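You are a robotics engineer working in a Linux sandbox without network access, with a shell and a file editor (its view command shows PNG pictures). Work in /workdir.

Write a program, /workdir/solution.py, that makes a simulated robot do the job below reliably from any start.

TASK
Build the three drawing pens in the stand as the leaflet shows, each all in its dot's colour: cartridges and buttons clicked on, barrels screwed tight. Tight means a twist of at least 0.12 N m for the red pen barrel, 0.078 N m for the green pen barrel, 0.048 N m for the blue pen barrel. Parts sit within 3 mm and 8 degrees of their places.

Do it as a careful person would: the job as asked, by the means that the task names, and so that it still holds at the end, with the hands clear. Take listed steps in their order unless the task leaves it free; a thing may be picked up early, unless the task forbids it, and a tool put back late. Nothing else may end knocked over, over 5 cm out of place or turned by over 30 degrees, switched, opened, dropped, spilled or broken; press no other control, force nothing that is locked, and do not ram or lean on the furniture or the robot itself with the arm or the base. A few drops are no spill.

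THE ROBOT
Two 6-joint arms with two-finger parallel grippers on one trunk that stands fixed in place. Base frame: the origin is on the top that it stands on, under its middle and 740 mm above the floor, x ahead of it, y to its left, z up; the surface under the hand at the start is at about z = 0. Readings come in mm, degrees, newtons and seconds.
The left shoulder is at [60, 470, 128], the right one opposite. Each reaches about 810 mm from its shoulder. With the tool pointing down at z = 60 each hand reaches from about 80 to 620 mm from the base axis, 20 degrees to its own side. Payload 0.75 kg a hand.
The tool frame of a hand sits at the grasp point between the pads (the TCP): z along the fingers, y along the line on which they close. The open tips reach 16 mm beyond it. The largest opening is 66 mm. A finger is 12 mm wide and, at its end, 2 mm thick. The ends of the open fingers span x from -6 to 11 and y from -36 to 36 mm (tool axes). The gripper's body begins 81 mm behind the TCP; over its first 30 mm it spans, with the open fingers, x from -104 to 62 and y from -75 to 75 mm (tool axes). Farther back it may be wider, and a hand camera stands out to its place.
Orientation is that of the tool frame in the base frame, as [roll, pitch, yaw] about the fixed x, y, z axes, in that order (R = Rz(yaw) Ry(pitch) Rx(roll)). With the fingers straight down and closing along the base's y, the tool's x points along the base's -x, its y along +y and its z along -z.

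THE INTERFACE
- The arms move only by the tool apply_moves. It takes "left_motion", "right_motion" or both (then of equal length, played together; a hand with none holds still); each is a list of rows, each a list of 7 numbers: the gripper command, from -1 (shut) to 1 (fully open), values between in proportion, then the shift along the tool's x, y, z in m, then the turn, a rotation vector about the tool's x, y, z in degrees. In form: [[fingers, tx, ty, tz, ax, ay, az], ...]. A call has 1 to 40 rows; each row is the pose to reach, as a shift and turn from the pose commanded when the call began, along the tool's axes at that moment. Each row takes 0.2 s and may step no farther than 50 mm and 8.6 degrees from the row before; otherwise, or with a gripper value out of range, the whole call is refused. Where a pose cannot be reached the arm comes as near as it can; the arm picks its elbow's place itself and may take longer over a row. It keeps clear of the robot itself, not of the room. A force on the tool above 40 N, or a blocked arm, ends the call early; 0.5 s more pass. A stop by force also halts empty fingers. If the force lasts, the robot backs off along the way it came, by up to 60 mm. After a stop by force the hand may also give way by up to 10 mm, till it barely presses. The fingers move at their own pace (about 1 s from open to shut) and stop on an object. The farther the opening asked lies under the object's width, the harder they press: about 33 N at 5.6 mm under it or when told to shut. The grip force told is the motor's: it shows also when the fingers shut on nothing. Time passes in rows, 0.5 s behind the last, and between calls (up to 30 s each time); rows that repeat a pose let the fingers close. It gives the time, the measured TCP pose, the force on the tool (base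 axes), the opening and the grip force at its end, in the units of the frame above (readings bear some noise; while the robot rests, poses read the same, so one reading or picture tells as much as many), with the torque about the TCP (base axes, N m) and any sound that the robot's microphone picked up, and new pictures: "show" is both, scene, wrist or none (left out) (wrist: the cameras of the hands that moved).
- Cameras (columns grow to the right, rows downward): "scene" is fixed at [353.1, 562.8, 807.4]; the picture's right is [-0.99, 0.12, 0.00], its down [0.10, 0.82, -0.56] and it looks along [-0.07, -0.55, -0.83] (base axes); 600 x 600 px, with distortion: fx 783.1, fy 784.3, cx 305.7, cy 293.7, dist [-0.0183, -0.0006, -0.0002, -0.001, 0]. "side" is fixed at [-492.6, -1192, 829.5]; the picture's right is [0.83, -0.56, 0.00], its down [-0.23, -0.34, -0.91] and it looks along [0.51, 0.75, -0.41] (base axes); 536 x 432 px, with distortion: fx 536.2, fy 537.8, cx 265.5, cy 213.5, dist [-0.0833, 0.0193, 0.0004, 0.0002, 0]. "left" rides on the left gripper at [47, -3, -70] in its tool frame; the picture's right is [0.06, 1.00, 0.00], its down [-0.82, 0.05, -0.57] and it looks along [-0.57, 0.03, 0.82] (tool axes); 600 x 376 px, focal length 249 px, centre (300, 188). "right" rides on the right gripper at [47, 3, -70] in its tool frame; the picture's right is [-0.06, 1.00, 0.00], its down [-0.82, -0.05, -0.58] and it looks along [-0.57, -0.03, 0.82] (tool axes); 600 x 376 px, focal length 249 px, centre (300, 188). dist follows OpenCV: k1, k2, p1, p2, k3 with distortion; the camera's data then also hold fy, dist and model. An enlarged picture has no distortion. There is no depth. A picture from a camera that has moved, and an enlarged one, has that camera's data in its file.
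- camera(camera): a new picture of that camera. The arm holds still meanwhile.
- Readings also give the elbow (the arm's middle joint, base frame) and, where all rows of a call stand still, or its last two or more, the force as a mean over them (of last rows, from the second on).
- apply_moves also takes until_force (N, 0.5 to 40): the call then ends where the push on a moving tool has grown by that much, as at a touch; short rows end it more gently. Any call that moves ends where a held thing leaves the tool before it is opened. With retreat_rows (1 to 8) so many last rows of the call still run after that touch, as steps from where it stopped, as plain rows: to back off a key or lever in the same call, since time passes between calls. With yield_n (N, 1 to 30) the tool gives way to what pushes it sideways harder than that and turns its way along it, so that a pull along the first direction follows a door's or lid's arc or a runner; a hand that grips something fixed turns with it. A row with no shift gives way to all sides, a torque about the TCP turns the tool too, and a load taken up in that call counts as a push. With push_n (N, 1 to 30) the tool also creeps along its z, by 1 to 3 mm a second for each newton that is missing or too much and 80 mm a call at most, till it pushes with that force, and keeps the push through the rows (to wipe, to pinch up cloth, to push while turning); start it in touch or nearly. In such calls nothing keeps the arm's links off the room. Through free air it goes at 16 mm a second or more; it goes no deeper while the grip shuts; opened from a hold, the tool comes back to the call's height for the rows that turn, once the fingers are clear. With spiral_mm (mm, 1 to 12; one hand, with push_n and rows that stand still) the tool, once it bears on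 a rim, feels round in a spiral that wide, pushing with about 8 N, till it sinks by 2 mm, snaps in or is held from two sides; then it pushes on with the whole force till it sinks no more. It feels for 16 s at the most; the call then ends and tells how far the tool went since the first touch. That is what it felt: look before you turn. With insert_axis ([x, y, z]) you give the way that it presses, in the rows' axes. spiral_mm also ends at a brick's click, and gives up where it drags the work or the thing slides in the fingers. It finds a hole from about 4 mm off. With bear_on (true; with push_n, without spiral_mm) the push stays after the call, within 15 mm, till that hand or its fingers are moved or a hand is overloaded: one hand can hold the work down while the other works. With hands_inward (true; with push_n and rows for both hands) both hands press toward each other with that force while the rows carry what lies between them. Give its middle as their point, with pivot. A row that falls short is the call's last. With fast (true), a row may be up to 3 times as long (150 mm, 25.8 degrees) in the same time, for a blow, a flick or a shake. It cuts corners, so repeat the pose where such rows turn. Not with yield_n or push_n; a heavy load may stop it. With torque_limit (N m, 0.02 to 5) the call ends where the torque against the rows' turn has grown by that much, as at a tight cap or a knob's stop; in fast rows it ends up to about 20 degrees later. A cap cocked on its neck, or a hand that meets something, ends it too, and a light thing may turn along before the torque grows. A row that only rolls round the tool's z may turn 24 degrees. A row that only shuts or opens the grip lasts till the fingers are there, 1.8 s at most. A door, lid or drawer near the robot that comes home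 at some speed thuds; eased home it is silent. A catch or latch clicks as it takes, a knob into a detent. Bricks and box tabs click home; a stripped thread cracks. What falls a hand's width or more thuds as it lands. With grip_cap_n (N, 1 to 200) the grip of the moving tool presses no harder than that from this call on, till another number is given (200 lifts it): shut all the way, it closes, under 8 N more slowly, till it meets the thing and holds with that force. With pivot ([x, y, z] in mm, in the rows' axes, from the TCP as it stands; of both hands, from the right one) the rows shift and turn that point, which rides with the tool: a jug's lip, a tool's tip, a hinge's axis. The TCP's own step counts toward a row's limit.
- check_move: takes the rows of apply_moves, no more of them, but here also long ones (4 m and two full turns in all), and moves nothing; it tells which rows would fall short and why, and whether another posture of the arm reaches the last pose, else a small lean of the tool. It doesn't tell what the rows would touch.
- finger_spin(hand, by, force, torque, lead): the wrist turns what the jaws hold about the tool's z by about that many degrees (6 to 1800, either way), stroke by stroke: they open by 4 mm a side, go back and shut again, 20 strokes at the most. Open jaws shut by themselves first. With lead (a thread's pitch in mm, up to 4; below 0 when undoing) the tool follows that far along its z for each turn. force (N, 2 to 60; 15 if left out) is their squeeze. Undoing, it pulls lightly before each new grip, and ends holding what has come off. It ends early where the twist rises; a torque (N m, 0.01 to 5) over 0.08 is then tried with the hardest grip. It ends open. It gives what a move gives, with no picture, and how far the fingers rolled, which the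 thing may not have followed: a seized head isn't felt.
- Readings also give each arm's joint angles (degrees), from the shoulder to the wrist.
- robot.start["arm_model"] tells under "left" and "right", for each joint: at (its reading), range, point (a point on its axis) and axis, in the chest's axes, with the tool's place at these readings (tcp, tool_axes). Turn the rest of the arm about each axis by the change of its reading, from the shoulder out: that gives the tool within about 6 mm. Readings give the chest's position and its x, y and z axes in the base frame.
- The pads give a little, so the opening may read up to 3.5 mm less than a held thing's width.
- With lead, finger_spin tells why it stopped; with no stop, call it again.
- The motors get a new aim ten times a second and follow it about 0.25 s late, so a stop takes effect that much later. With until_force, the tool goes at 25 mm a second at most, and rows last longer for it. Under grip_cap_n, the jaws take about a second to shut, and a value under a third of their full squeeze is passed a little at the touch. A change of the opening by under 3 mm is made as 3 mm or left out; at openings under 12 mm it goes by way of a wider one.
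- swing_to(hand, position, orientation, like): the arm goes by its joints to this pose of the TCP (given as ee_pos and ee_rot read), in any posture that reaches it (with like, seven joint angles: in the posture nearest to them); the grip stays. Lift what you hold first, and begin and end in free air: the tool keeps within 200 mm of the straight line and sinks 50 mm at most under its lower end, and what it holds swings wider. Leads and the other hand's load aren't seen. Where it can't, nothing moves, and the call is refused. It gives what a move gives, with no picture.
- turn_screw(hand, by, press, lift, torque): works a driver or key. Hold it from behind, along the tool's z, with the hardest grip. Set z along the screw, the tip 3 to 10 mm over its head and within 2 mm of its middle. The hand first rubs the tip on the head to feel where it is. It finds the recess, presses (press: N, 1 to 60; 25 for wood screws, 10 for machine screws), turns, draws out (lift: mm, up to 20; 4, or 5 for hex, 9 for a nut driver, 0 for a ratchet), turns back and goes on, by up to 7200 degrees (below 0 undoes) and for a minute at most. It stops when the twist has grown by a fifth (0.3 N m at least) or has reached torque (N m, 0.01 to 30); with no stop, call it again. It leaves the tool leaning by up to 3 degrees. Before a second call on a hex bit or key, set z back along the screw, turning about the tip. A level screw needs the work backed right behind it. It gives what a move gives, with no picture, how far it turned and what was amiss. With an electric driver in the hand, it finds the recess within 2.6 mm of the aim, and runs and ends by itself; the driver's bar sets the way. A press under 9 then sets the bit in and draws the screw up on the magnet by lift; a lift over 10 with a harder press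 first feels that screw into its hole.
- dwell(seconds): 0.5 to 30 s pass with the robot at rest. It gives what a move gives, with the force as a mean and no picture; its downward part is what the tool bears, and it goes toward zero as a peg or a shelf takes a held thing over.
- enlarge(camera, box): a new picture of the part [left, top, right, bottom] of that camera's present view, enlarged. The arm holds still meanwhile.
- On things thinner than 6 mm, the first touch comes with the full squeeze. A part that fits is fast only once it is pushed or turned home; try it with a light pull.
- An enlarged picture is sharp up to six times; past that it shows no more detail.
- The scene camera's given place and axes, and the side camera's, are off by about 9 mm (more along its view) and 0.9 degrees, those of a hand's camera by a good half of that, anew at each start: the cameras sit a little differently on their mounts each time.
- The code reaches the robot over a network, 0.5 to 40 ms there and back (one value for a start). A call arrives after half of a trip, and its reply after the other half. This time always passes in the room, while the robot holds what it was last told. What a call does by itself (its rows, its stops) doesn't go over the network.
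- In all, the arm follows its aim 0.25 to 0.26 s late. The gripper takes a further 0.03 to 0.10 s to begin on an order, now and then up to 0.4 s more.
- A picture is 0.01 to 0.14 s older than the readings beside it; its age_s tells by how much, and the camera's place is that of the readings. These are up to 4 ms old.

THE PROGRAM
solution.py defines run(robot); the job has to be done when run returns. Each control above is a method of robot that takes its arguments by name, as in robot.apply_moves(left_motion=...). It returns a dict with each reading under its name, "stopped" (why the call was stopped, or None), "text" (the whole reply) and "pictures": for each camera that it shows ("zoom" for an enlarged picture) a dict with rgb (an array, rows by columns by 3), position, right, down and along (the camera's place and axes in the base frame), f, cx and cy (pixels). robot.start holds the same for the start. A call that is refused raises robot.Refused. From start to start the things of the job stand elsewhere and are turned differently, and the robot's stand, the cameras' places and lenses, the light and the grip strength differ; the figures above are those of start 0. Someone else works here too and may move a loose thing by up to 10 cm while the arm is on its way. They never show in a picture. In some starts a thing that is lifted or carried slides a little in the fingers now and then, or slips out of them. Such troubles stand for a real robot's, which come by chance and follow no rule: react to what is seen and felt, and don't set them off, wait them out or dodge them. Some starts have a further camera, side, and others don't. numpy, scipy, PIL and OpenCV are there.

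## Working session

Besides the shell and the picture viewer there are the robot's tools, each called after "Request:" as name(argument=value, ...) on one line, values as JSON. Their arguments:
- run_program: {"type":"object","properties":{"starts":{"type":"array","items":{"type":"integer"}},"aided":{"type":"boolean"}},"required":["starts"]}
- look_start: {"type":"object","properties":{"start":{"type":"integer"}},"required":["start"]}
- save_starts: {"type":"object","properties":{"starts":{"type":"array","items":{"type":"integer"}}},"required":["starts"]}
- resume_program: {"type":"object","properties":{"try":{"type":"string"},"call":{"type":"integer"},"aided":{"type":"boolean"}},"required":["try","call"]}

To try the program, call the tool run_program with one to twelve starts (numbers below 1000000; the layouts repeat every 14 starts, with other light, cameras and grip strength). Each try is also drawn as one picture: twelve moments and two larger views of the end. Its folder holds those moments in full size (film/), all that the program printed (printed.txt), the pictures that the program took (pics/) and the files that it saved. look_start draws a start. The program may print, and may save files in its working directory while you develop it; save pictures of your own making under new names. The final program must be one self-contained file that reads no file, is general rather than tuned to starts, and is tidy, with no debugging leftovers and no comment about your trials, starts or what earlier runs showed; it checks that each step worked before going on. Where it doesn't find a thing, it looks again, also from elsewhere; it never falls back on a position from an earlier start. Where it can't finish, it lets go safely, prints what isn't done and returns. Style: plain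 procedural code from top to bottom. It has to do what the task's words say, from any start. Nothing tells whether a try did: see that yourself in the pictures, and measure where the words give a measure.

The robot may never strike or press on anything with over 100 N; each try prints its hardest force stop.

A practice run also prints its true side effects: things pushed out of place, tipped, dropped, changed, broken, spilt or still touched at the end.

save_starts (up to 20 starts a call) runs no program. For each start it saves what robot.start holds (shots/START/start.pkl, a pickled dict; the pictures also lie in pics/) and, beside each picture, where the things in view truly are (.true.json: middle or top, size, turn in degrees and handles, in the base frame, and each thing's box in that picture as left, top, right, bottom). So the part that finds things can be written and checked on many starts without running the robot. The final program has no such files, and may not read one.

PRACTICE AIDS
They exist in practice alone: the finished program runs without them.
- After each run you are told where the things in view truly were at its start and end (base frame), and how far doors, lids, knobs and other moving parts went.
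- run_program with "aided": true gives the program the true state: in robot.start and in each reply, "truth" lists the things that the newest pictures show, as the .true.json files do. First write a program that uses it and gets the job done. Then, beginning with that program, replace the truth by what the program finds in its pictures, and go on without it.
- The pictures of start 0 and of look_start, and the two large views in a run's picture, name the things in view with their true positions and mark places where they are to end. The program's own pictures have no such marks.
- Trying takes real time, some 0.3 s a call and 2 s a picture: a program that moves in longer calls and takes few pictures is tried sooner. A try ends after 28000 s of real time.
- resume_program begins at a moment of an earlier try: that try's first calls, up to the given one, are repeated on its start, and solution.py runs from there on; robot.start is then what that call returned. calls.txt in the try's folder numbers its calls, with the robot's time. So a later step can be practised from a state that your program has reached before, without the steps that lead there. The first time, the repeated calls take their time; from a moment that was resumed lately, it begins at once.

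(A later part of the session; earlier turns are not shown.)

```bash
cd /workdir; cat src/a_base.py
```

```text
"""Builds three drawing pens in their stand: nib units, cartridges, barrels, end buttons.

Lengths are in mm and angles in degrees. Poses are 4 x 4 matrices in the stand's frame, whose origin
lies on the table under the stand's middle, with the row of sockets along y. A part's own z runs
from its lower end to its upper end as it is built in.
"""
import itertools
from types import SimpleNamespace as Record

import cv2
import numpy as np
from numpy.linalg import inv, norm
from scipy.optimize import least_squares
from scipy.spatial.transform import Rotation

COLOURS = ("red", "green", "blue")
TIGHT = {"red": 0.12, "green": 0.078, "blue": 0.048}  # N m

# The stand and the board that it is set into.
STAND_TOP, BOARD_TOP, BOARD_BACK = 48.0, 12.0, 155.0
ROWS, SOCKET_X, DOT_X = (60.0, 0.0, -60.0), 8.0, -18.0
RACK_HOLES = [(50, side * y, 16.0) for side in (1, -1) for y in (170, 225, 280)]
FIXTURES = (  # middle x, middle y, half depth, half width, top
    (0, 0, 40, 95, STAND_TOP),
    (50, 225, 15, 75, 30.0), (-50, 225, 15, 75, 38.0), (50, -225, 15, 75, 34.0),
    *((x, y, 12, 12, 20.0) for x in (-35, 35) for y in (-90, 90)),
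    *((-50, y, 4, 4, 16.0) for y in (-170, -225, -280)),
    (0, 0, BOARD_BACK, 340, BOARD_TOP),
    (0, 0, 2000, 2000, 0.0))

# The arms.
JOINT_LOW = np.array([-100, -60, 21, -150, 13, -166])
JOINT_HIGH = np.array([100, 66, 165, 150, 121, 166])
STIFFNESS = np.array([57, 290, 300, 57, 125, 10.4])  # N m for each radian that a joint trails its aim
PARK = np.array([0.0, -15, 95, 0, 95, 0])
FULL_OPENING = 66.0
FINGER_TIP = np.array([8.4, 0.0, 16.0])
PAD_X = 3.2

job = Record()


class Setback(Exception):
    """A step did not work out; it may be tried again."""


# ---------------------------------------------------------------- poses

def frame(shift=(0, 0, 0), turn=(0, 0, 0)):
    pose = np.eye(4)
    pose[:3, :3] = cv2.Rodrigues(np.radians(np.asarray(turn, float)))[0]
    pose[:3, 3] = shift
    return pose


def nudge(six):
    return frame(six[:3], six[3:])


def six_of(pose):
    return np.r_[pose[:3, 3], Rotation.from_matrix(pose[:3, :3]).as_rotvec(degrees=True)]


def spin(angle):
    return frame(turn=(0, 0, angle))


def pitch(angle):
    return frame(turn=(0, angle, 0))


def raised(pose, height):
    return frame((0, 0, height)) @ pose


def carry(pose, points):
    return np.asarray(points, float) @ pose[:3, :3].T + pose[:3, 3]


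def unit(vectors):
    return vectors / (norm(vectors, axis=-1, keepdims=True) + 1e-12)


def angle_between(a, b):
    return np.degrees(np.arccos(np.clip(unit(a) @ unit(b), -1, 1)))


def bearing(vector):
    return np.degrees(np.arctan2(vector[1], vector[0]))


# ---------------------------------------------------------------- kinematics

def make_arm(side):
    """The arm's measures from the robot's own model, with the left arm's joints unmirrored."""
    start = job.robot.start
    model = start["arm_model"][side]
    points = np.array(model["point"])
    upper = points[3] - points[1]
    forward = np.cross(model["axis"][1], (0, 0, 1))
    mirror = np.sign(model["axis"][0][2])
    arm = Record(side=side, shoulder=points[1] + start["chest position"], upper=norm(upper),
                 fore=norm(points[5] - points[3]), hand=norm(model["tcp"] - points[5]),
                 bend=np.degrees(np.arctan2(upper @ forward, upper[2])) - model["at"][1],
                 sign=np.array([mirror, 1, 1, mirror, 1, mirror]),
                 errors=np.zeros(18), base=np.eye(4), sightings=[], tips=None, mishaps=[],
                 grip=FULL_OPENING, held=None)
    read_arm(arm, start)
    arm.aim = arm.q.copy()
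    arm.given_mount = inv(motor_pose(arm, arm.q)) @ given_pose(start["pictures"][side])
    arm.mount = arm.given_mount
    return arm


def given_pose(picture):
    pose = frame(picture["position"])
    axes = np.c_[picture["right"], picture["down"], picture["along"]]
    pose[:3, :3] = Rotation.from_matrix(axes).as_matrix()
    return pose


def links(arm, q):
    """Elbow, wrist and tool pose in the robot's base frame."""
    swing = frame(arm.shoulder, (0, 0, q[0]))
    lean, slope = np.radians(q[1] + arm.bend), np.radians(q[1] + q[2])
    elbow = arm.upper * np.array([np.sin(lean), 0, np.cos(lean)])
    wrist = elbow + arm.fore * np.array([np.sin(slope), 0, np.cos(slope)])
    tool = swing @ frame(wrist, (0, q[1] + q[2], 0)) @ spin(q[3]) @ pitch(q[4])
    return carry(swing, elbow), carry(swing, wrist), tool @ frame((0, 0, arm.hand), (0, 0, q[5]))


def motor_pose(arm, q):
    return links(arm, q)[2]


def motor_joints(arm, pose):
    wrist = pose[:3, 3] - arm.hand * pose[:3, 2] - arm.shoulder
    span = norm(wrist)
    cosine = (span ** 2 - arm.upper ** 2 - arm.fore ** 2) / (2 * arm.upper * arm.fore)
    fold = np.arccos(np.clip(cosine, -1, 1))
    lean = np.arctan2(norm(wrist[:2]), wrist[2]) - np.arctan2(arm.fore * np.sin(fold),
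                                                              arm.upper + arm.fore * np.cos(fold))
    q = [bearing(wrist), np.degrees(lean) - arm.bend, np.degrees(fold) + arm.bend]
    rest = (spin(q[0]) @ pitch(q[1] + q[2]))[:3, :3].T @ pose[:3, :3]
    return np.array(q + [bearing(rest[:2, 2]), np.degrees(np.arccos(np.clip(rest[2, 2], -1, 1))),
                         bearing((-rest[2, 0], rest[2, 1]))])


def tool_pose(arm, q=None):
    """Where the tool truly is at these joint readings."""
    return arm.base @ motor_pose(arm, (arm.q if q is None else q) + arm.errors[:6])


def load_pose(arm):
    return tool_pose(arm) @ arm.held[1]


def rates(arm, point):
    """How far a point that rides with the tool moves for a degree of each joint."""
    here = carry(tool_pose(arm), point)
    return np.array([carry(tool_pose(arm, arm.q + 0.01 * step), point) - here for step in np.eye(6)]).T / 0.01


def is_off(arm, goal, shift, turn):
    off = six_of(inv(tool_pose(arm)) @ goal)
    return norm(off[:3]) > shift or norm(off[3:]) > turn


def allowed(arm, q, margin=0.0):
    """Whether the joints are within their ranges and the hand keeps clear of the arm's own foot."""
    if not np.all((q > JOINT_LOW + margin) & (q < JOINT_HIGH - margin)):
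        return False
    hand = carry(motor_pose(arm, q), BODY_BALLS[:, :3])
    apart = norm(hand[:, :2] - arm.shoulder[:2], axis=1) + np.maximum(hand[:, 2] - 150, 0)
    return (apart - BODY_BALLS[:, 3]).min() > 120 + 3 * margin


def joints_for(arm, pose, margin=0.0):
    """The joint readings that truly bring the tool to the pose, or None if it is out of reach."""
    q = motor_joints(arm, inv(arm.base) @ pose) - arm.errors[:6]
    return q if allowed(arm, q, margin) else None


def read_arm(arm, reply):
    pose = frame(reply[arm.side + "_ee_pos"])
    pose[:3, :3] = Rotation.from_euler("xyz", reply[arm.side + "_ee_rot"], degrees=True).as_matrix()
    q = np.delete(reply[arm.side + "_joint angles"], 2) * arm.sign
    finer = motor_joints(arm, pose)
    arm.q = finer if np.abs(finer - q).max() < 1.0 else q
    arm.opening = reply[arm.side + "_opening"]
    arm.twist = reply[arm.side + "_moment"][2]


def take_readings(reply):
    """Reads both arms. A snap, in whichever move it is heard, tells that the held part has clicked on."""
    snapped = any("snap" in line or "click" in line for line in reply["text"].splitlines() if "heard" in line)
    for arm in job.arms:
        read_arm(arm, reply)
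        if snapped and arm.held is not None and arm.held[0].shape.clicks:
            arm.held[0].seated = True


def other_arm(arm):
    return job.arms[1] if arm is job.arms[0] else job.arms[0]


# ---------------------------------------------------------------- clearance

def hand_balls():
    """Balls (x, y, z, radius) that cover one shut finger, and those that cover the rest of the hand."""
    finger = []
    for z, radius in ((15.2, 1.2), (12, 2), (8, 2.5), (3, 3), (-3, 3.8), (-11, 5), (-20, 6.5), (-32, 8.5), (-46, 11)):
        edge = 5.2 + 0.39 * (16 - z) - radius
        finger += [(PAD_X + x, radius, z, radius) for x in np.linspace(-edge, edge, 4)]
    finger += [(PAD_X + x, 12, -63, 12) for x in (-11, 11)]
    body = [(x, y, -87, 13) for x in (-26, -7, 13) for y in np.linspace(-63, 63, 9)]
    body += [(35, 0, -85, 8), (50, 0, -82, 12), (-50, 0, -117, 16), (-14, 0, -115, 34)]
    body += [(x, y, z, 20) for x, z in ((-88, -104), (-76, -116)) for y in (-10, 10)]
    body += [(0, 0, z, 40) for z in (-145, -175, -205)]
    return np.array(finger, float), np.array(body, float)


FINGER_BALLS, BODY_BALLS = hand_balls()


def arm_balls(arm, q, opening, load=None):
    """Balls over the fingers, the hand, the forearm and the load (a part and its pose in the tool)."""
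    elbow, wrist, tool = links(arm, q + arm.errors[:6])
    finger = FINGER_BALLS + (0, opening / 2, 0, 0)
    balls = [finger, finger * (1, -1, 1, 1), BODY_BALLS]
    if load is not None:
        shape, in_tool = load[0].shape, load[1]
        heights = np.linspace(shape.low + 3, shape.high - 3, 8)
        balls.append(np.c_[carry(in_tool, np.outer(heights, (0, 0, 1))), np.full(8, shape.radius)])
    balls = np.vstack(balls)
    forearm = carry(arm.base, np.linspace(elbow, wrist, 7)[:-1])
    return np.vstack([np.c_[carry(arm.base @ tool, balls[:, :3]), balls[:, 3]], np.c_[forearm, np.full(6, 36)]])


def leaflet_box():
    return frame((BOARD_BACK + 3, 0, 0), (0, 26, 0)) @ frame((50, 0, 155)), (50, 265, 155)


def boxes_round(shape, pose):
    return [(pose @ frame((0, 0, (low + high) / 2)), (radius, radius, (high - low) / 2))
            for low, high, radius in shape.bounds]


def stack(boxes):
    return np.array([inv(pose) for pose, _ in boxes]), np.array([half for _, half in boxes], float)


def obstacles(without=(), above=-1.0):
    """Boxes round the fixtures, the leaflet, the robot's trunk and every part that is not held."""
    boxes = [(frame((x, y, top - 100)), (dx, dy, 100)) for x, y, dx, dy, top in FIXTURES if top > above]
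    boxes += [leaflet_box(), (inv(job.stand) @ frame((-60, 0, 400)), (100, 40, 400))]
    for part in job.parts.values():
        if part.pose is not None and not any(part is other for other in without):
            boxes += boxes_round(part.shape, part.pose)
    return stack(boxes)


def gaps(balls, boxes):
    """Each ball's distance from the nearest box."""
    into, half = boxes
    local = balls[:, :3] @ into[:, :3, :3].transpose(0, 2, 1) + into[:, None, :3, 3]
    outside = np.maximum(np.abs(local) - half[:, None], 0)
    return np.sqrt((outside ** 2).sum(2).min(0)) - balls[:, 3]


def gap_between(balls, others):
    balls, others = balls[::2], others[::2]
    apart = norm(balls[:, None, :3] - others[None, :, :3], axis=2)
    return (apart - balls[:, 3:] - others[:, 3]).min()


def floor_at(point):
    return max(top for x, y, dx, dy, top in FIXTURES if abs(point[0] - x) <= dx and abs(point[1] - y) <= dy)


# ---------------------------------------------------------------- motion

def slack(q):
    """How far each joint's aim has to lead before friction lets the joint follow."""
    return np.array([0.08, np.clip(0.58 + 0.01 * q[1], 0.5, 1.1), 0.5, 0.2, 0.3, 0.2])


def row(arm, step):
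    return [2 * arm.grip / FULL_OPENING - 1, *(step[:3] / 1000).tolist(), *step[3:].tolist()]


def send(arm, aims, rest=0, **options):
    """Plays joint aims as rows of the tool, and keeps track of the aim that was last given."""
    aims = list(aims) + [aims[-1]] * rest
    reply = None
    for first in range(0, len(aims), 40):
        chunk = aims[first:first + 40]
        origin = inv(motor_pose(arm, arm.aim))
        steps = [six_of(origin @ motor_pose(arm, aim)) for aim in chunk]
        reply = job.robot.apply_moves(**{arm.side + "_motion": [row(arm, step) for step in steps]}, **options)
        take_readings(reply)
        arm.aim = arm.q.copy() if reply["stopped"] else chunk[-1].copy()
        if reply["stopped"]:
            break
    return reply


def check_hold(arm):
    if arm.held is not None and arm.opening < arm.held[0].shape.radius:
        raise Setback(f"the {arm.held[0].name} left the fingers")


def in_steps(arm, start, goal, stride, turn=7.0):
    """Joint values from start to goal, so close that the tool steps no farther than stride."""
    samples = [motor_pose(arm, q) for q in np.linspace(start, goal, 7)]
    steps = np.array([six_of(inv(a) @ b) for a, b in zip(samples, samples[1:])])
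    count = 6 * max(norm(steps[:, :3], axis=1).max() / stride, norm(steps[:, 3:], axis=1).max() / turn,
                    np.abs(goal - start).max() / 60)
    return list(np.linspace(start, goal, int(count) + 2)[1:])


def follow(arm, path, stride=35.0, rest=0, touching=False, **options):
    """Takes the joints through the path, each aim leading by the joint's slack."""
    aims, here, aim = [], arm.q, arm.aim
    for q in path:
        lead = np.where(np.abs(q - here) > 0.04, np.sign(q - here) * slack(q), aim - here)
        taken_up = here + lead
        if norm(six_of(inv(motor_pose(arm, aim)) @ motor_pose(arm, taken_up))[:3]) > 45 - stride:
            aims += in_steps(arm, aim, taken_up, 35)
        aims += in_steps(arm, taken_up, q + lead, stride, 6.0)
        here, aim = q, q + lead
    reply = send(arm, aims, rest, **options)
    if not touching:
        arm.aim = arm.q + np.clip(arm.aim - arm.q, -1.2 * slack(arm.q) - 0.1, 1.2 * slack(arm.q) + 0.1)
    check_hold(arm)
    if reply["stopped"] and not touching:
        raise Setback(f"the {arm.side} arm was stopped: {reply['stopped']}")
    return reply


def line_to(arm, goal, start=None, spacing=12.0):
    """Joint values along a straight line of the tool, or None where it is out of reach."""
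    start = tool_pose(arm) if start is None else start
    whole = six_of(inv(start) @ goal)
    count = int(max(norm(whole[:3]) / spacing, norm(whole[3:]) / 5)) + 1
    path = [joints_for(arm, start @ nudge(whole * (i + 1) / count), -3.0) for i in range(count)]
    return None if any(q is None for q in path) else path


def slide(arm, goal, stride=12.0, **options):
    path = line_to(arm, goal)
    if path is None:
        raise Setback(f"the {arm.side} arm cannot follow a straight line there")
    return follow(arm, path, stride, **options)


def settle(arm, goal, point=(0, 0, 10), within=0.9, height=1.0, tries=7):
    """Corrects the tool's pose until a point that rides with it is where the goal puts it, ever less strictly."""
    for leeway in 1 + 0.15 * np.arange(tries):
        now = tool_pose(arm)
        miss = (carry(goal, point) - carry(now, point)) / leeway
        if norm(miss[:2]) < within and abs(miss[2]) < height and norm(six_of(inv(now) @ goal)[3:]) < leeway:
            return True
        slide(arm, goal)
    return False


def bows():
    """Offsets of the joints by which a way may bulge: arches first, then ever wider swerves."""
    arches = np.outer((0, 5, 10, 16, 24, 34), (0, -1, 0, 0, 0, 0))
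    swerves = np.random.default_rng(0).normal(size=(900, 6)) * (18, 16, 18, 40, 25, 50)
    swerves[:, 1] = -np.abs(swerves[:, 1])
    return np.vstack([arches, swerves * np.linspace(0.3, 1.3, len(swerves))[:, None]])


def free_way(arm, goal, margin):
    """Joint values that lead to the goal and keep the margin from all things, or None."""
    boxes, other = obstacles(), other_arm(arm)
    fellow = arm_balls(other, other.q, other.opening, other.held)

    def room(q):
        balls = arm_balls(arm, q, max(arm.grip, arm.opening), arm.held)
        return min(gaps(balls, boxes).min(), gap_between(balls, fellow) - 15)

    def reached(q):
        return allowed(arm, q, -3.0) or (np.abs(q - arm.q).max() < 25 and not allowed(arm, arm.q, -3.0))

    first, last = room(arm.q), room(goal)
    for bow in bows():
        extent = (np.abs(goal - arm.q) + 2 * np.abs(bow)) * (3, 3, 3, 1, 1, 0.6)
        shares = np.linspace(0, 1, int(extent.max() / 6) + 3)[1:, None]
        path = arm.q + (goal - arm.q) * np.sin(np.pi * shares / 2) ** 2 + bow * np.sin(np.pi * shares)
        needed = np.minimum(margin, np.minimum(first + 120 * shares, last + 120 * (1 - shares)) - 3).ravel()
        scattered = np.argsort(np.arange(1, len(path)) * 0.618 % 1)
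        if all(reached(path[i]) and room(path[i]) > needed[i] for i in scattered):
            return path
    return None


def travel(arm, goal, margin=20.0):
    """Goes to joint values through free air."""
    if goal is None:
        raise Setback(f"the {arm.side} arm does not reach there")
    path = free_way(arm, goal, margin)
    path = free_way(arm, goal, margin / 3) if path is None else path
    if path is None:
        raise Setback(f"the {arm.side} arm has no free way")
    follow(arm, path, 30.0)
    if np.abs(arm.q - goal).max() > 1.5:
        follow(arm, [goal])
    if np.abs(arm.q - goal).max() > 4:
        raise Setback(f"the {arm.side} arm fell short")


def set_grip(arm, opening):
    arm.grip = opening
    return send(arm, [arm.aim], rest=1)


def park(arm):
    if np.abs(arm.q - PARK).max() > 5:
        travel(arm, PARK)
```

```bash
cd /workdir; cat src/c_parts.py src/g_run.py
```

```text
# ---------------------------------------------------------------- the parts

def piece(skin, *rings, corners=24):
    """A convex piece of a part, from the (z, radius) of its rings."""
    turns = np.radians(90 + np.arange(corners) * 360 / corners)
    points = np.vstack([np.c_[radius * np.cos(turns), radius * np.sin(turns), np.full(corners, z)]
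                        for z, radius in rings])
    return Record(skin=skin, points=points, middle=(rings[0][0] + rings[-1][0]) / 2)


ANY_TILT = (0, 15, 30, 45, 50, -15, -30, -60)

# seat:    the height of the part's origin once it is built in
# lead_in: how far above its seat the part is clear of what it goes on
# entry:   how far above its seat it can land on a rim; sink: how much lower it has to be to count as entered
# tilts, heights: the hand's tilts and the heights on the part at which it is held to be built in
NIB = Record(kind="nib unit", low=-20.0, high=35.0, middle=11.0, radius=8.7, rest=7.5,
             seat=39.0, lead_in=29.0, entry=9.0, sink=1.4, push=9, clicks=False, proud=1.5,
             tilts=(45, 50), heights=(16.5,), spare_heights=(11.0, 6.0, 16.0),
             bounds=((-20, 0, 4.5), (0, 22, 8.2), (22, 35, 4.5)),
             pieces=(piece("colour", (0, 7.3), (1.5, 8.66), (22, 8.66), corners=6),
                     piece("black", (-14, 1.5), (-5.5, 4.7), (0, 5.2)), piece("black", (22, 4.8), (28, 4.8)),
                     piece("black", (28, 2.3), (34, 2.3), (35, 1.5))))
CARTRIDGE = Record(kind="cartridge", low=0.0, high=48.0, middle=28.0, radius=4.5, rest=4.5,
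                   seat=67.0, lead_in=7.0, entry=7.0, sink=1.0, push=15, clicks=True, proud=1.5,
                   tilts=ANY_TILT, heights=(34.0,), spare_heights=(24.0, 34.0, 14.0),
                   bounds=((0, 48, 4.5),),
                   pieces=(piece("colour", (8, 4.4), (46, 4.4), (48, 2.8)), piece("pale", (0, 4.4), (8, 4.4))))
BARREL = Record(kind="barrel", low=0.0, high=78.0, middle=38.0, radius=7.0, rest=7.0,
                seat=61.0, lead_in=54.0, entry=54.0, sink=2.5, push=6, clicks=False, proud=7.5,
                tilts=ANY_TILT, heights=(56.0,), spare_heights=(39.0, 25.0, 53.0),
                bounds=((0, 78, 7.0),),
                pieces=(piece("colour", (4, 7.0), (72, 7.0)), piece("pale", (0, 7.0), (4, 7.0)),
                        piece("black", (72, 4.3), (76.7, 4.3), (78, 3.0))))
BUTTON = Record(kind="button", low=0.0, high=15.0, middle=7.5, radius=7.0, rest=7.0,
                seat=133.0, lead_in=6.0, entry=6.0, sink=2.0, push=9, clicks=True, proud=1.5,
                tilts=ANY_TILT, heights=(9.5, 12.0), spare_heights=(7.5, 11.0),
                bounds=((0, 15, 7.0),),
                pieces=(piece("colour", (0, 7.1), (13.5, 7.1), (15, 5.9)), piece("black", (-0.1, 4.5))))
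SHAPES = (NIB, CARTRIDGE, BARREL, BUTTON)

# How far a part may be from where it is expected: along, then about its own x, y and z.
STANDING = np.array([5, 5, 0.7, 0.7, 0.7, 0.01])
LYING = np.array([0.7, 5, 5, 20, 2, 0.01])
LEANING = np.array([5, 5, 5, 15, 15, 15])
CAUGHT = np.array([2, 2, 1.5, 6, 6, 15])
NARROW = (2.0, 1.5, 1.0)  # how far from an outline edges are sought, round by round, when the pose is nearly known


def lying(shape, middle, heading):
    """The pose of a part that lies on its side, with its upper end toward the heading."""
    place = (middle[0], middle[1], floor_at(middle) + shape.rest)
    return frame(place, (0, 0, heading)) @ pitch(90) @ frame((0, 0, -shape.middle))


def toppled(part, heading):
    """The pose of a nib unit that leans toward the heading, with its tip in its socket."""
    return frame((*seat_of(part)[:2, 3], STAND_TOP - 2.4), (0, 0, heading)) @ pitch(42) @ frame((0, 0, 9.2))


def caught(part, heading):
    """The pose of a nib unit whose corners have caught on its socket, so that it leans a little toward the heading."""
    return frame((*seat_of(part)[:2, 3], STAND_TOP - 1.3), (0, 0, heading)) @ pitch(10)


def is_lying(pose):
    return abs(pose[2, 2]) < 0.8


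def flipped(shape, pose):
    return pose @ frame((0, 0, shape.middle)) @ pitch(180) @ frame((0, 0, -shape.middle))


def middle_of(shape, pose):
    return carry(pose, (0, 0, shape.middle))


def corners_of(shape, pose):
    return carry(pose, np.vstack([body.points[::3] for body in shape.pieces]))


def seat_of(part):
    return frame((SOCKET_X, ROWS[job.order.index(part.colour)], part.shape.seat), (0, 0, 30))


def in_place(part):
    """Whether the part is one that needs no click and stands on its seat."""
    offset = part.pose[:3, 3] - seat_of(part)[:3, 3]
    return not part.shape.clicks and part.pose[2, 2] > 0.98 and norm(offset[:2]) < 6 and offset[2] < part.shape.proud


def part_below(part):
    stage = [shape.kind for shape in SHAPES].index(part.shape.kind)
    return job.parts[part.colour, SHAPES[stage - 1].kind] if stage else None


def missing():
    held = [arm.held[0] for arm in job.arms if arm.held is not None]
    return [part for part in job.parts.values() if part.pose is None and not any(part is load for load in held)]


# ---------------------------------------------------------------- fitting a part to pictures

def outline(shape, pose, view):
    """For each piece, points a millimetre apart on its outline, and their normals into the piece."""
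    eye = carry(inv(pose), view.pose[:3, 3])
    step = view.f / norm(eye - (0, 0, shape.middle))
    hulls = []
    for body in shape.pieces:
        pixels = project(view, carry(pose, body.points))
        order = cv2.convexHull(pixels.astype(np.float32), returnPoints=False).ravel()
        sides = pixels[np.roll(order, -1)] - pixels[order]
        hulls.append(Record(body=body, order=order, pixels=pixels[order], lengths=norm(sides, axis=1),
                            inward=unit(sides)[:, ::-1] * (-1, 1)))
    for hull in hulls:
        run = np.r_[0, np.cumsum(hull.lengths)]
        places = np.arange(step / 2, run[-1], step)
        side = np.searchsorted(run, places) - 1
        share = ((places - run[side]) / hull.lengths[side])[:, None]
        corners = hull.body.points[hull.order]
        points = corners[side] * (1 - share) + np.roll(corners, -1, axis=0)[side] * share
        pixels = project(view, carry(pose, points))
        free = np.ones(len(points), bool)
        for other in hulls:
            inside = ((pixels[:, None] - other.pixels) * other.inward).sum(2).min(1) > -0.3 * step
            beyond = (eye[2] - points[:, 2]) * (other.body.middle - hull.body.middle) > 0
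            free &= ~(inside & beyond)
        yield hull.body.skin, points[free], hull.inward[side][free]


def find_edges(part, pose, view, solids, shift, width):
    """The picture's edges within width of the part's outline, how much of that shows, and where it is coloured."""
    eye = view.pose[:3, 3]
    scale = view.f / norm(middle_of(part.shape, pose) - eye)
    found, tints, in_sight, cut_off = [np.zeros((0, 8))], [], 0, 0
    for skin, points, normals in outline(part.shape, pose, view):
        placed = carry(pose, points)
        pixels = project(view, placed) + (shift[:2] + shift[2] * normals) * scale
        framed = in_picture(view, pixels) & ~blocked(eye, placed, view.hands)
        shown = framed & ~blocked(eye, placed, solids)
        in_sight, cut_off = in_sight + shown.sum(), cut_off + (~framed).sum()
        if shown.any():
            points, pixels, normals = points[shown], pixels[shown], normals[shown]
            offsets, there = edges_across(view, part.colour if skin == "colour" else skin, pixels, normals,
                                          max(width * scale, 2.0), scale)
            found.append(np.c_[points, pixels + offsets[:, None] * normals, normals, offsets][there])
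            if skin == "colour":
                within = pixels[:, None] + np.array([[1.5], [3.0]]) * scale * normals[:, None]
                tints += list(sample(layer(view, part.colour), within).max(1) > 0.06)
    found = np.vstack(found)
    return Record(points=found[:, :3], pixels=found[:, 3:5], normals=found[:, 5:7], scale=scale, in_sight=in_sight,
                  cut_off=cut_off, agreeing=(np.abs(found[:, 7]) < 0.4 * scale + 0.4).sum(), tints=tints)


def fit_part(part, views, guess, spread, pivot=None, widths=(4.0, 2.5, 1.5, 1.0)):
    """Moves the part about a point on its axis until its outline lies on the pictures' edges.

    In each picture the outline may also be shifted a little, and narrowed by blur.
    """
    loads = [box for arm in job.arms if arm.held is not None and arm.held[0] is not part
             for box in boxes_round(arm.held[0].shape, load_pose(arm))]
    solids = box_planes(obstacles([other for other in job.parts.values() if other is part or (
        other.begun and other.colour == part.colour and other.shape.seat < part.shape.seat)]))
    solids = np.vstack([solids, box_planes(stack(loads))]) if loads else solids
    about = frame((0, 0, part.shape.middle if pivot is None else pivot))
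    spread = np.r_[spread, np.ravel([(view.doubt, view.doubt, 0.12) for view in views])]

    def placed(values):
        return guess @ about @ nudge(values[:6]) @ inv(about)

    def edges_at(values, width):
        return [find_edges(part, placed(values), view, solids, shift, width)
                for view, shift in zip(views, values[6:].reshape(-1, 3))]

    def misses(values):
        pose = placed(values)
        return np.concatenate([(((project(view, carry(pose, edge.points)) - edge.pixels) / edge.scale + shift[:2])
                                * edge.normals).sum(1) + shift[2]
                               for view, edge, shift in zip(views, edges, values[6:].reshape(-1, 3))])

    change = np.zeros(len(spread))
    for reach in widths:
        edges = edges_at(change, reach)
        change = robust_fit(misses, change, spread, max(0.2, reach / 4))[0]
    edges = edges_at(change, 0.8)
    agreeing, in_sight, cut_off = np.array([(edge.agreeing, edge.in_sight, edge.cut_off) for edge in edges]).T
    coloured = min(2 * np.mean(sum((edge.tints for edge in edges), [True])), 1.0)
    share = agreeing.sum() / (in_sight.sum() + 4)
    return Record(part=part, pose=placed(change), share=share, score=agreeing.sum() * coloured * share ** 2,
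                  shares=(agreeing + 3) / (in_sight + 6), whole=cut_off.sum() < 0.2 * in_sight.sum(),
                  shifts=change[6:].reshape(-1, 3)[:, :2])


NO_FIT = Record(share=0, score=0, shares=np.zeros(1), whole=False)


def best_fit(fits):
    return max(fits, key=lambda fit: fit.score, default=NO_FIT)


def fit_resting(views, guesses):
    """The best of the guesses (part, pose) for a part that stands or lies; with two views it may also lean."""
    def refit(part, pose, **options):
        askew = part.shape is NIB and pose[2, 2] < 0.999
        fit = fit_part(part, views, pose, LYING if is_lying(pose) else CAUGHT if askew else STANDING, **options)
        fit.score *= 1.25 if pose[2, 2] > 0.8 else 1.0
        return fit

    rough = sorted((refit(*guess, widths=(5.0, 3.0)) for guess in guesses), key=lambda fit: -fit.score)[:4]
    fits = [refit(fit.part, pose) for fit in rough for pose in (fit.pose, flipped(fit.part.shape, fit.pose))
            if pose is fit.pose or is_lying(pose) or fit.part.shape is BUTTON]
    fits += [refit(*guess, widths=NARROW) for guess in guesses[:1]]
    for fit in sorted(fits, key=lambda fit: -fit.score)[:3]:
        if best_fit(fits).share < 0.8:
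            fits += [refit(fit.part, frame(1.5 * spin(turn)[:3, 0]) @ fit.pose, widths=NARROW)
                     for turn in range(0, 360, 60)]
    firm = best_fit(fits)
    if len(views) < 2 or not fits or firm.shares.min() > 0.85:
        return firm
    seen = best_fit(fit_part(fit.part, views[:1], fit.pose, LEANING) for fit in fits)
    nearer = unit(views[0].pose[:3, 3] - middle_of(seen.part.shape, seen.pose))
    leaning = best_fit(fit_part(seen.part, views, frame(step * nearer) @ seen.pose, LEANING, widths=(5, 4, 3, 2, 1))
                       for step in (-5, 0, 5, 10, 15))
    return leaning if leaning.score > 1.3 * firm.score else firm


# ---------------------------------------------------------------- finding the parts

def guesses_for(part, view, blob):
    """Poses of the part that would show as this patch of colour."""
    shape, centre = part.shape, blob.mean(0)
    poses = []
    for level in {top for *_, top in FIXTURES}:
        upright, flat = on_level(view, centre, level + shape.middle), on_level(view, blob, level + shape.rest)
        if floor_at(upright) == level and shape is not NIB:
            poses.append(frame(upright - (0, 0, shape.middle)))
        if floor_at(flat.mean(0)) == level:
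            longest = bearing(np.linalg.eigh(np.cov(flat[:, :2].T))[1][:, 1])
            turns = range(0, 180, 30) if shape is NIB or shape is BUTTON else (0,)
            poses += [lying(shape, flat.mean(0), longest + turn) for turn in turns]
    places = [frame(hole) for hole in RACK_HOLES if shape is CARTRIDGE or shape is BARREL]
    places += [raised(seat_of(part), rise) for rise in (0, 4, 8) if part.begun]
    if part.begun and shape is NIB:
        places += [way(part, heading) @ spin(turn)
                   for way, heading, turn in itertools.product((toppled, caught), range(0, 360, 30), (0, 30))]
    for pose in places:
        middle = middle_of(shape, pose)
        if norm(on_level(view, centre, middle[2]) - middle) < 30:
            poses.append(pose)
    return [(part, pose) for pose in poses]


def unexplained(view, colour, blob):
    """What is left of a patch without the dots and the parts whose places are known."""
    known = [corners_of(part.shape, part.pose) for part in job.parts.values()
             if part.colour == colour and part.pose is not None]
    known.append(piece(colour, (0, 9.0)).points + DOTS[job.order.index(colour)])
    mask = np.zeros(view.rgb.shape[:2], np.uint8)
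    for points in known:
        cv2.fillConvexPoly(mask, cv2.convexHull(project(view, points).astype(np.int32)), 1)
    columns, rows = blob.astype(int).T
    return blob[cv2.dilate(mask, np.ones((7, 7), np.uint8))[rows, columns] == 0]


def spot_parts(arm):
    """Takes a close look at each patch of colour in the hand's view that may be a missing part."""
    view = snap(arm)[0]
    gauge(arm, view)
    eye, screens = view.pose[:3, 3], np.vstack([box_planes(stack([leaflet_box()])), view.hands])
    for colour in COLOURS:
        for blob in blobs(view, colour):
            wanted = [part for part in missing() if part.colour == colour]
            blob = unexplained(view, colour, blob)
            if not wanted or len(blob) < 14 or not in_picture(view, blob).all():
                continue
            spots = on_level(view, blob, BOARD_TOP + 7)
            spot = spots.mean(0)
            if norm(spot - eye) > 480 or np.ptp(spots, axis=0).max() > 170 or blocked(eye, spot[None], screens)[0]:
                continue
            close = zoom(arm.side, view, spots, 22.0)
            fit = fit_resting([close], [guess for part in wanted for guess in guesses_for(part, view, blob)])
            if fit.whole and fit.share > 0.62 and fit.score > 20:
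                fit.part.pose, fit.part.view = fit.pose, close
    return view


def lookouts(spots):
    """Postures from which a hand looks down on the table, each with the spots that it sees well from there."""
    found, solids = [], box_planes(obstacles())
    for arm, x, y in itertools.product(job.arms, (-90, 70), (-280, -100, 100, 280)):
        steep = [q for q, way in viewpoints(arm, np.array([x, y, BOARD_TOP]), 290, 70.0) if way[2] < -0.8]
        for q in steep[::len(steep) // 20 + 1]:
            tool = tool_pose(arm, q)
            eye = carry(tool, arm.mount[:3, 3])
            seen = in_field(tool @ arm.mount, spots) & (norm(spots - eye, axis=1) < 420)
            seen &= unit(spots - eye)[:, 2] < -0.65
            seen[seen] = ~blocked(eye, spots[seen], np.vstack([solids, hand_planes(tool, FULL_OPENING - 12)]))
            found.append(Record(arm=arm, q=q, seen=seen))
    return found


def search():
    """Looks over the table from place to place, first round where a part was lost, until none is missing."""
    spots = np.array([(x, y, floor_at((x, y)) + 10) for x in range(-250, 160, 25) for y in range(-450, 451, 25)])
    weights = np.where(spots[:, 2] > BOARD_TOP, 1.0, 0.2)
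    for part in missing():
        if part.last_seen is not None:
            weights += 12 * np.exp(-norm(spots[:, :2] - part.last_seen[:2], axis=1) / 70)
    options = lookouts(spots)
    for _ in range(14):
        if not missing():
            return
        best = max(options, key=lambda o: weights[o.seen].sum() * (1 - 0.1 * effort(o.arm, o.q)))
        options = [o for o in options if o.arm is not best.arm or np.abs(o.q - best.q).max() > 12]
        weights[best.seen] *= 0.2
        park(other_arm(best.arm))
        best.arm.grip = FULL_OPENING
        travel(best.arm, best.q, 45.0)
        spot_parts(best.arm)


def lose(part, pose):
    part.last_seen, part.pose, part.view = middle_of(part.shape, pose), None, None


def look_again(arm, part):
    """Measures a resting part from close by, together with the picture that it was found in; else looks round."""
    close = look_at([arm], corners_of(part.shape, part.pose))[0][0]
    close.doubt = 0.3
    guesses = [(part, part.pose)]
    for blob in blobs(close, part.colour)[:1]:
        guesses += guesses_for(part, close, blob[::5])
    if part.view is not None:
        part.view.doubt = 2.0
        fit = fit_resting([close, part.view], guesses)
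        if fit.shares.min() > 0.45 and fit.score > 15:
            part.pose = fit.pose
            return
    fit = fit_resting([close], guesses)
    if fit.share > 0.5 and fit.score > 15:
        part.pose, part.view = fit.pose, close
    else:
        lose(part, part.pose)
        spot_parts(arm)


# ---------------------------------------------------------------- the job

def clear_hand(arm):
    """After a setback: takes the hand up and away, and puts down what it still holds."""
    arm.mishaps.append(arm.q.copy())
    send(arm, [arm.q], rest=1)
    if arm.held is not None and arm.held[0].seated:
        let_go(arm)
    if arm.held is not None and arm.opening < arm.held[0].shape.radius:
        lose(arm.held[0], load_pose(arm))
        arm.held = None
    if arm.held is None and arm.grip < STROKE_OPENING - 10:
        set_grip(arm, max(arm.opening + 8, 18))
    if tool_pose(arm)[2, 3] < 190:
        rise(arm, min(70, 200 - tool_pose(arm)[2, 3]))
    if arm.held is not None:
        part, in_tool = arm.held
        park(other_arm(arm))
        boxes = obstacles()
        spots = [Record(pose=raised(spot.pose, height), merit=spot.merit - 2 * height)
                 for height, spot in itertools.product((0, 4, 10), free_spots(part, boxes))]
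        put = way_to_put_down(arm, part.shape, inv(in_tool), spots, boxes)
        if put is None:
            raise Setback(f"there is no place to put the {part.name} down")
        put_down(arm, put.pose)


def attempt(step, *arguments):
    """Tries a step, and tells whether it worked; if not, the hands are made ready for another try."""
    try:
        step(*arguments)
        return True
    except Exception as trouble:
        print(trouble)
    if step is not clear_hand:
        for arm in sorted(job.arms, key=lambda arm: arm.held is not None):
            attempt(clear_hand, arm) or attempt(clear_hand, arm)
    return False


def get_ready():
    for arm in job.arms[::-1]:
        follow(arm, [np.r_[arm.q[0], PARK[1:]], PARK])
    find_stand()
    for arm in job.arms:
        learn_arm(arm)
        park(arm)


def finish(part):
    for arm in job.arms:
        if arm.held is not None:
            clear_hand(arm)
    if not part.seated:
        build_in(part)
    if part.shape is BARREL:
        screw_tight(part)
    if part.shape is BUTTON and leans(part):
        stand_upright(part)
    part.done = True


def run(robot):
    job.robot, job.stand = robot, np.eye(4)
    job.parts = {(colour, shape.kind): Record(colour=colour, shape=shape, name=f"{colour} {shape.kind}", pose=None,
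                                              view=None, last_seen=None, shifted=False, begun=False, seated=False,
                                              done=False)
                 for shape in SHAPES for colour in COLOURS}
    job.arms = [make_arm(side) for side in ("left", "right")]
    if attempt(get_ready) or attempt(get_ready):
        attempt(search)
        for shape, _, colour in itertools.product(SHAPES, range(5), COLOURS):
            part = job.parts[colour, shape.kind]
            if not part.done and (shape is NIB or part_below(part).done):
                attempt(finish, part)
    for arm in job.arms:
        attempt(park, arm)
    undone = [part.name for part in job.parts.values() if not part.done]
    print("Not built in: " + ", ".join(undone) if undone else "All three pens are built.")
```

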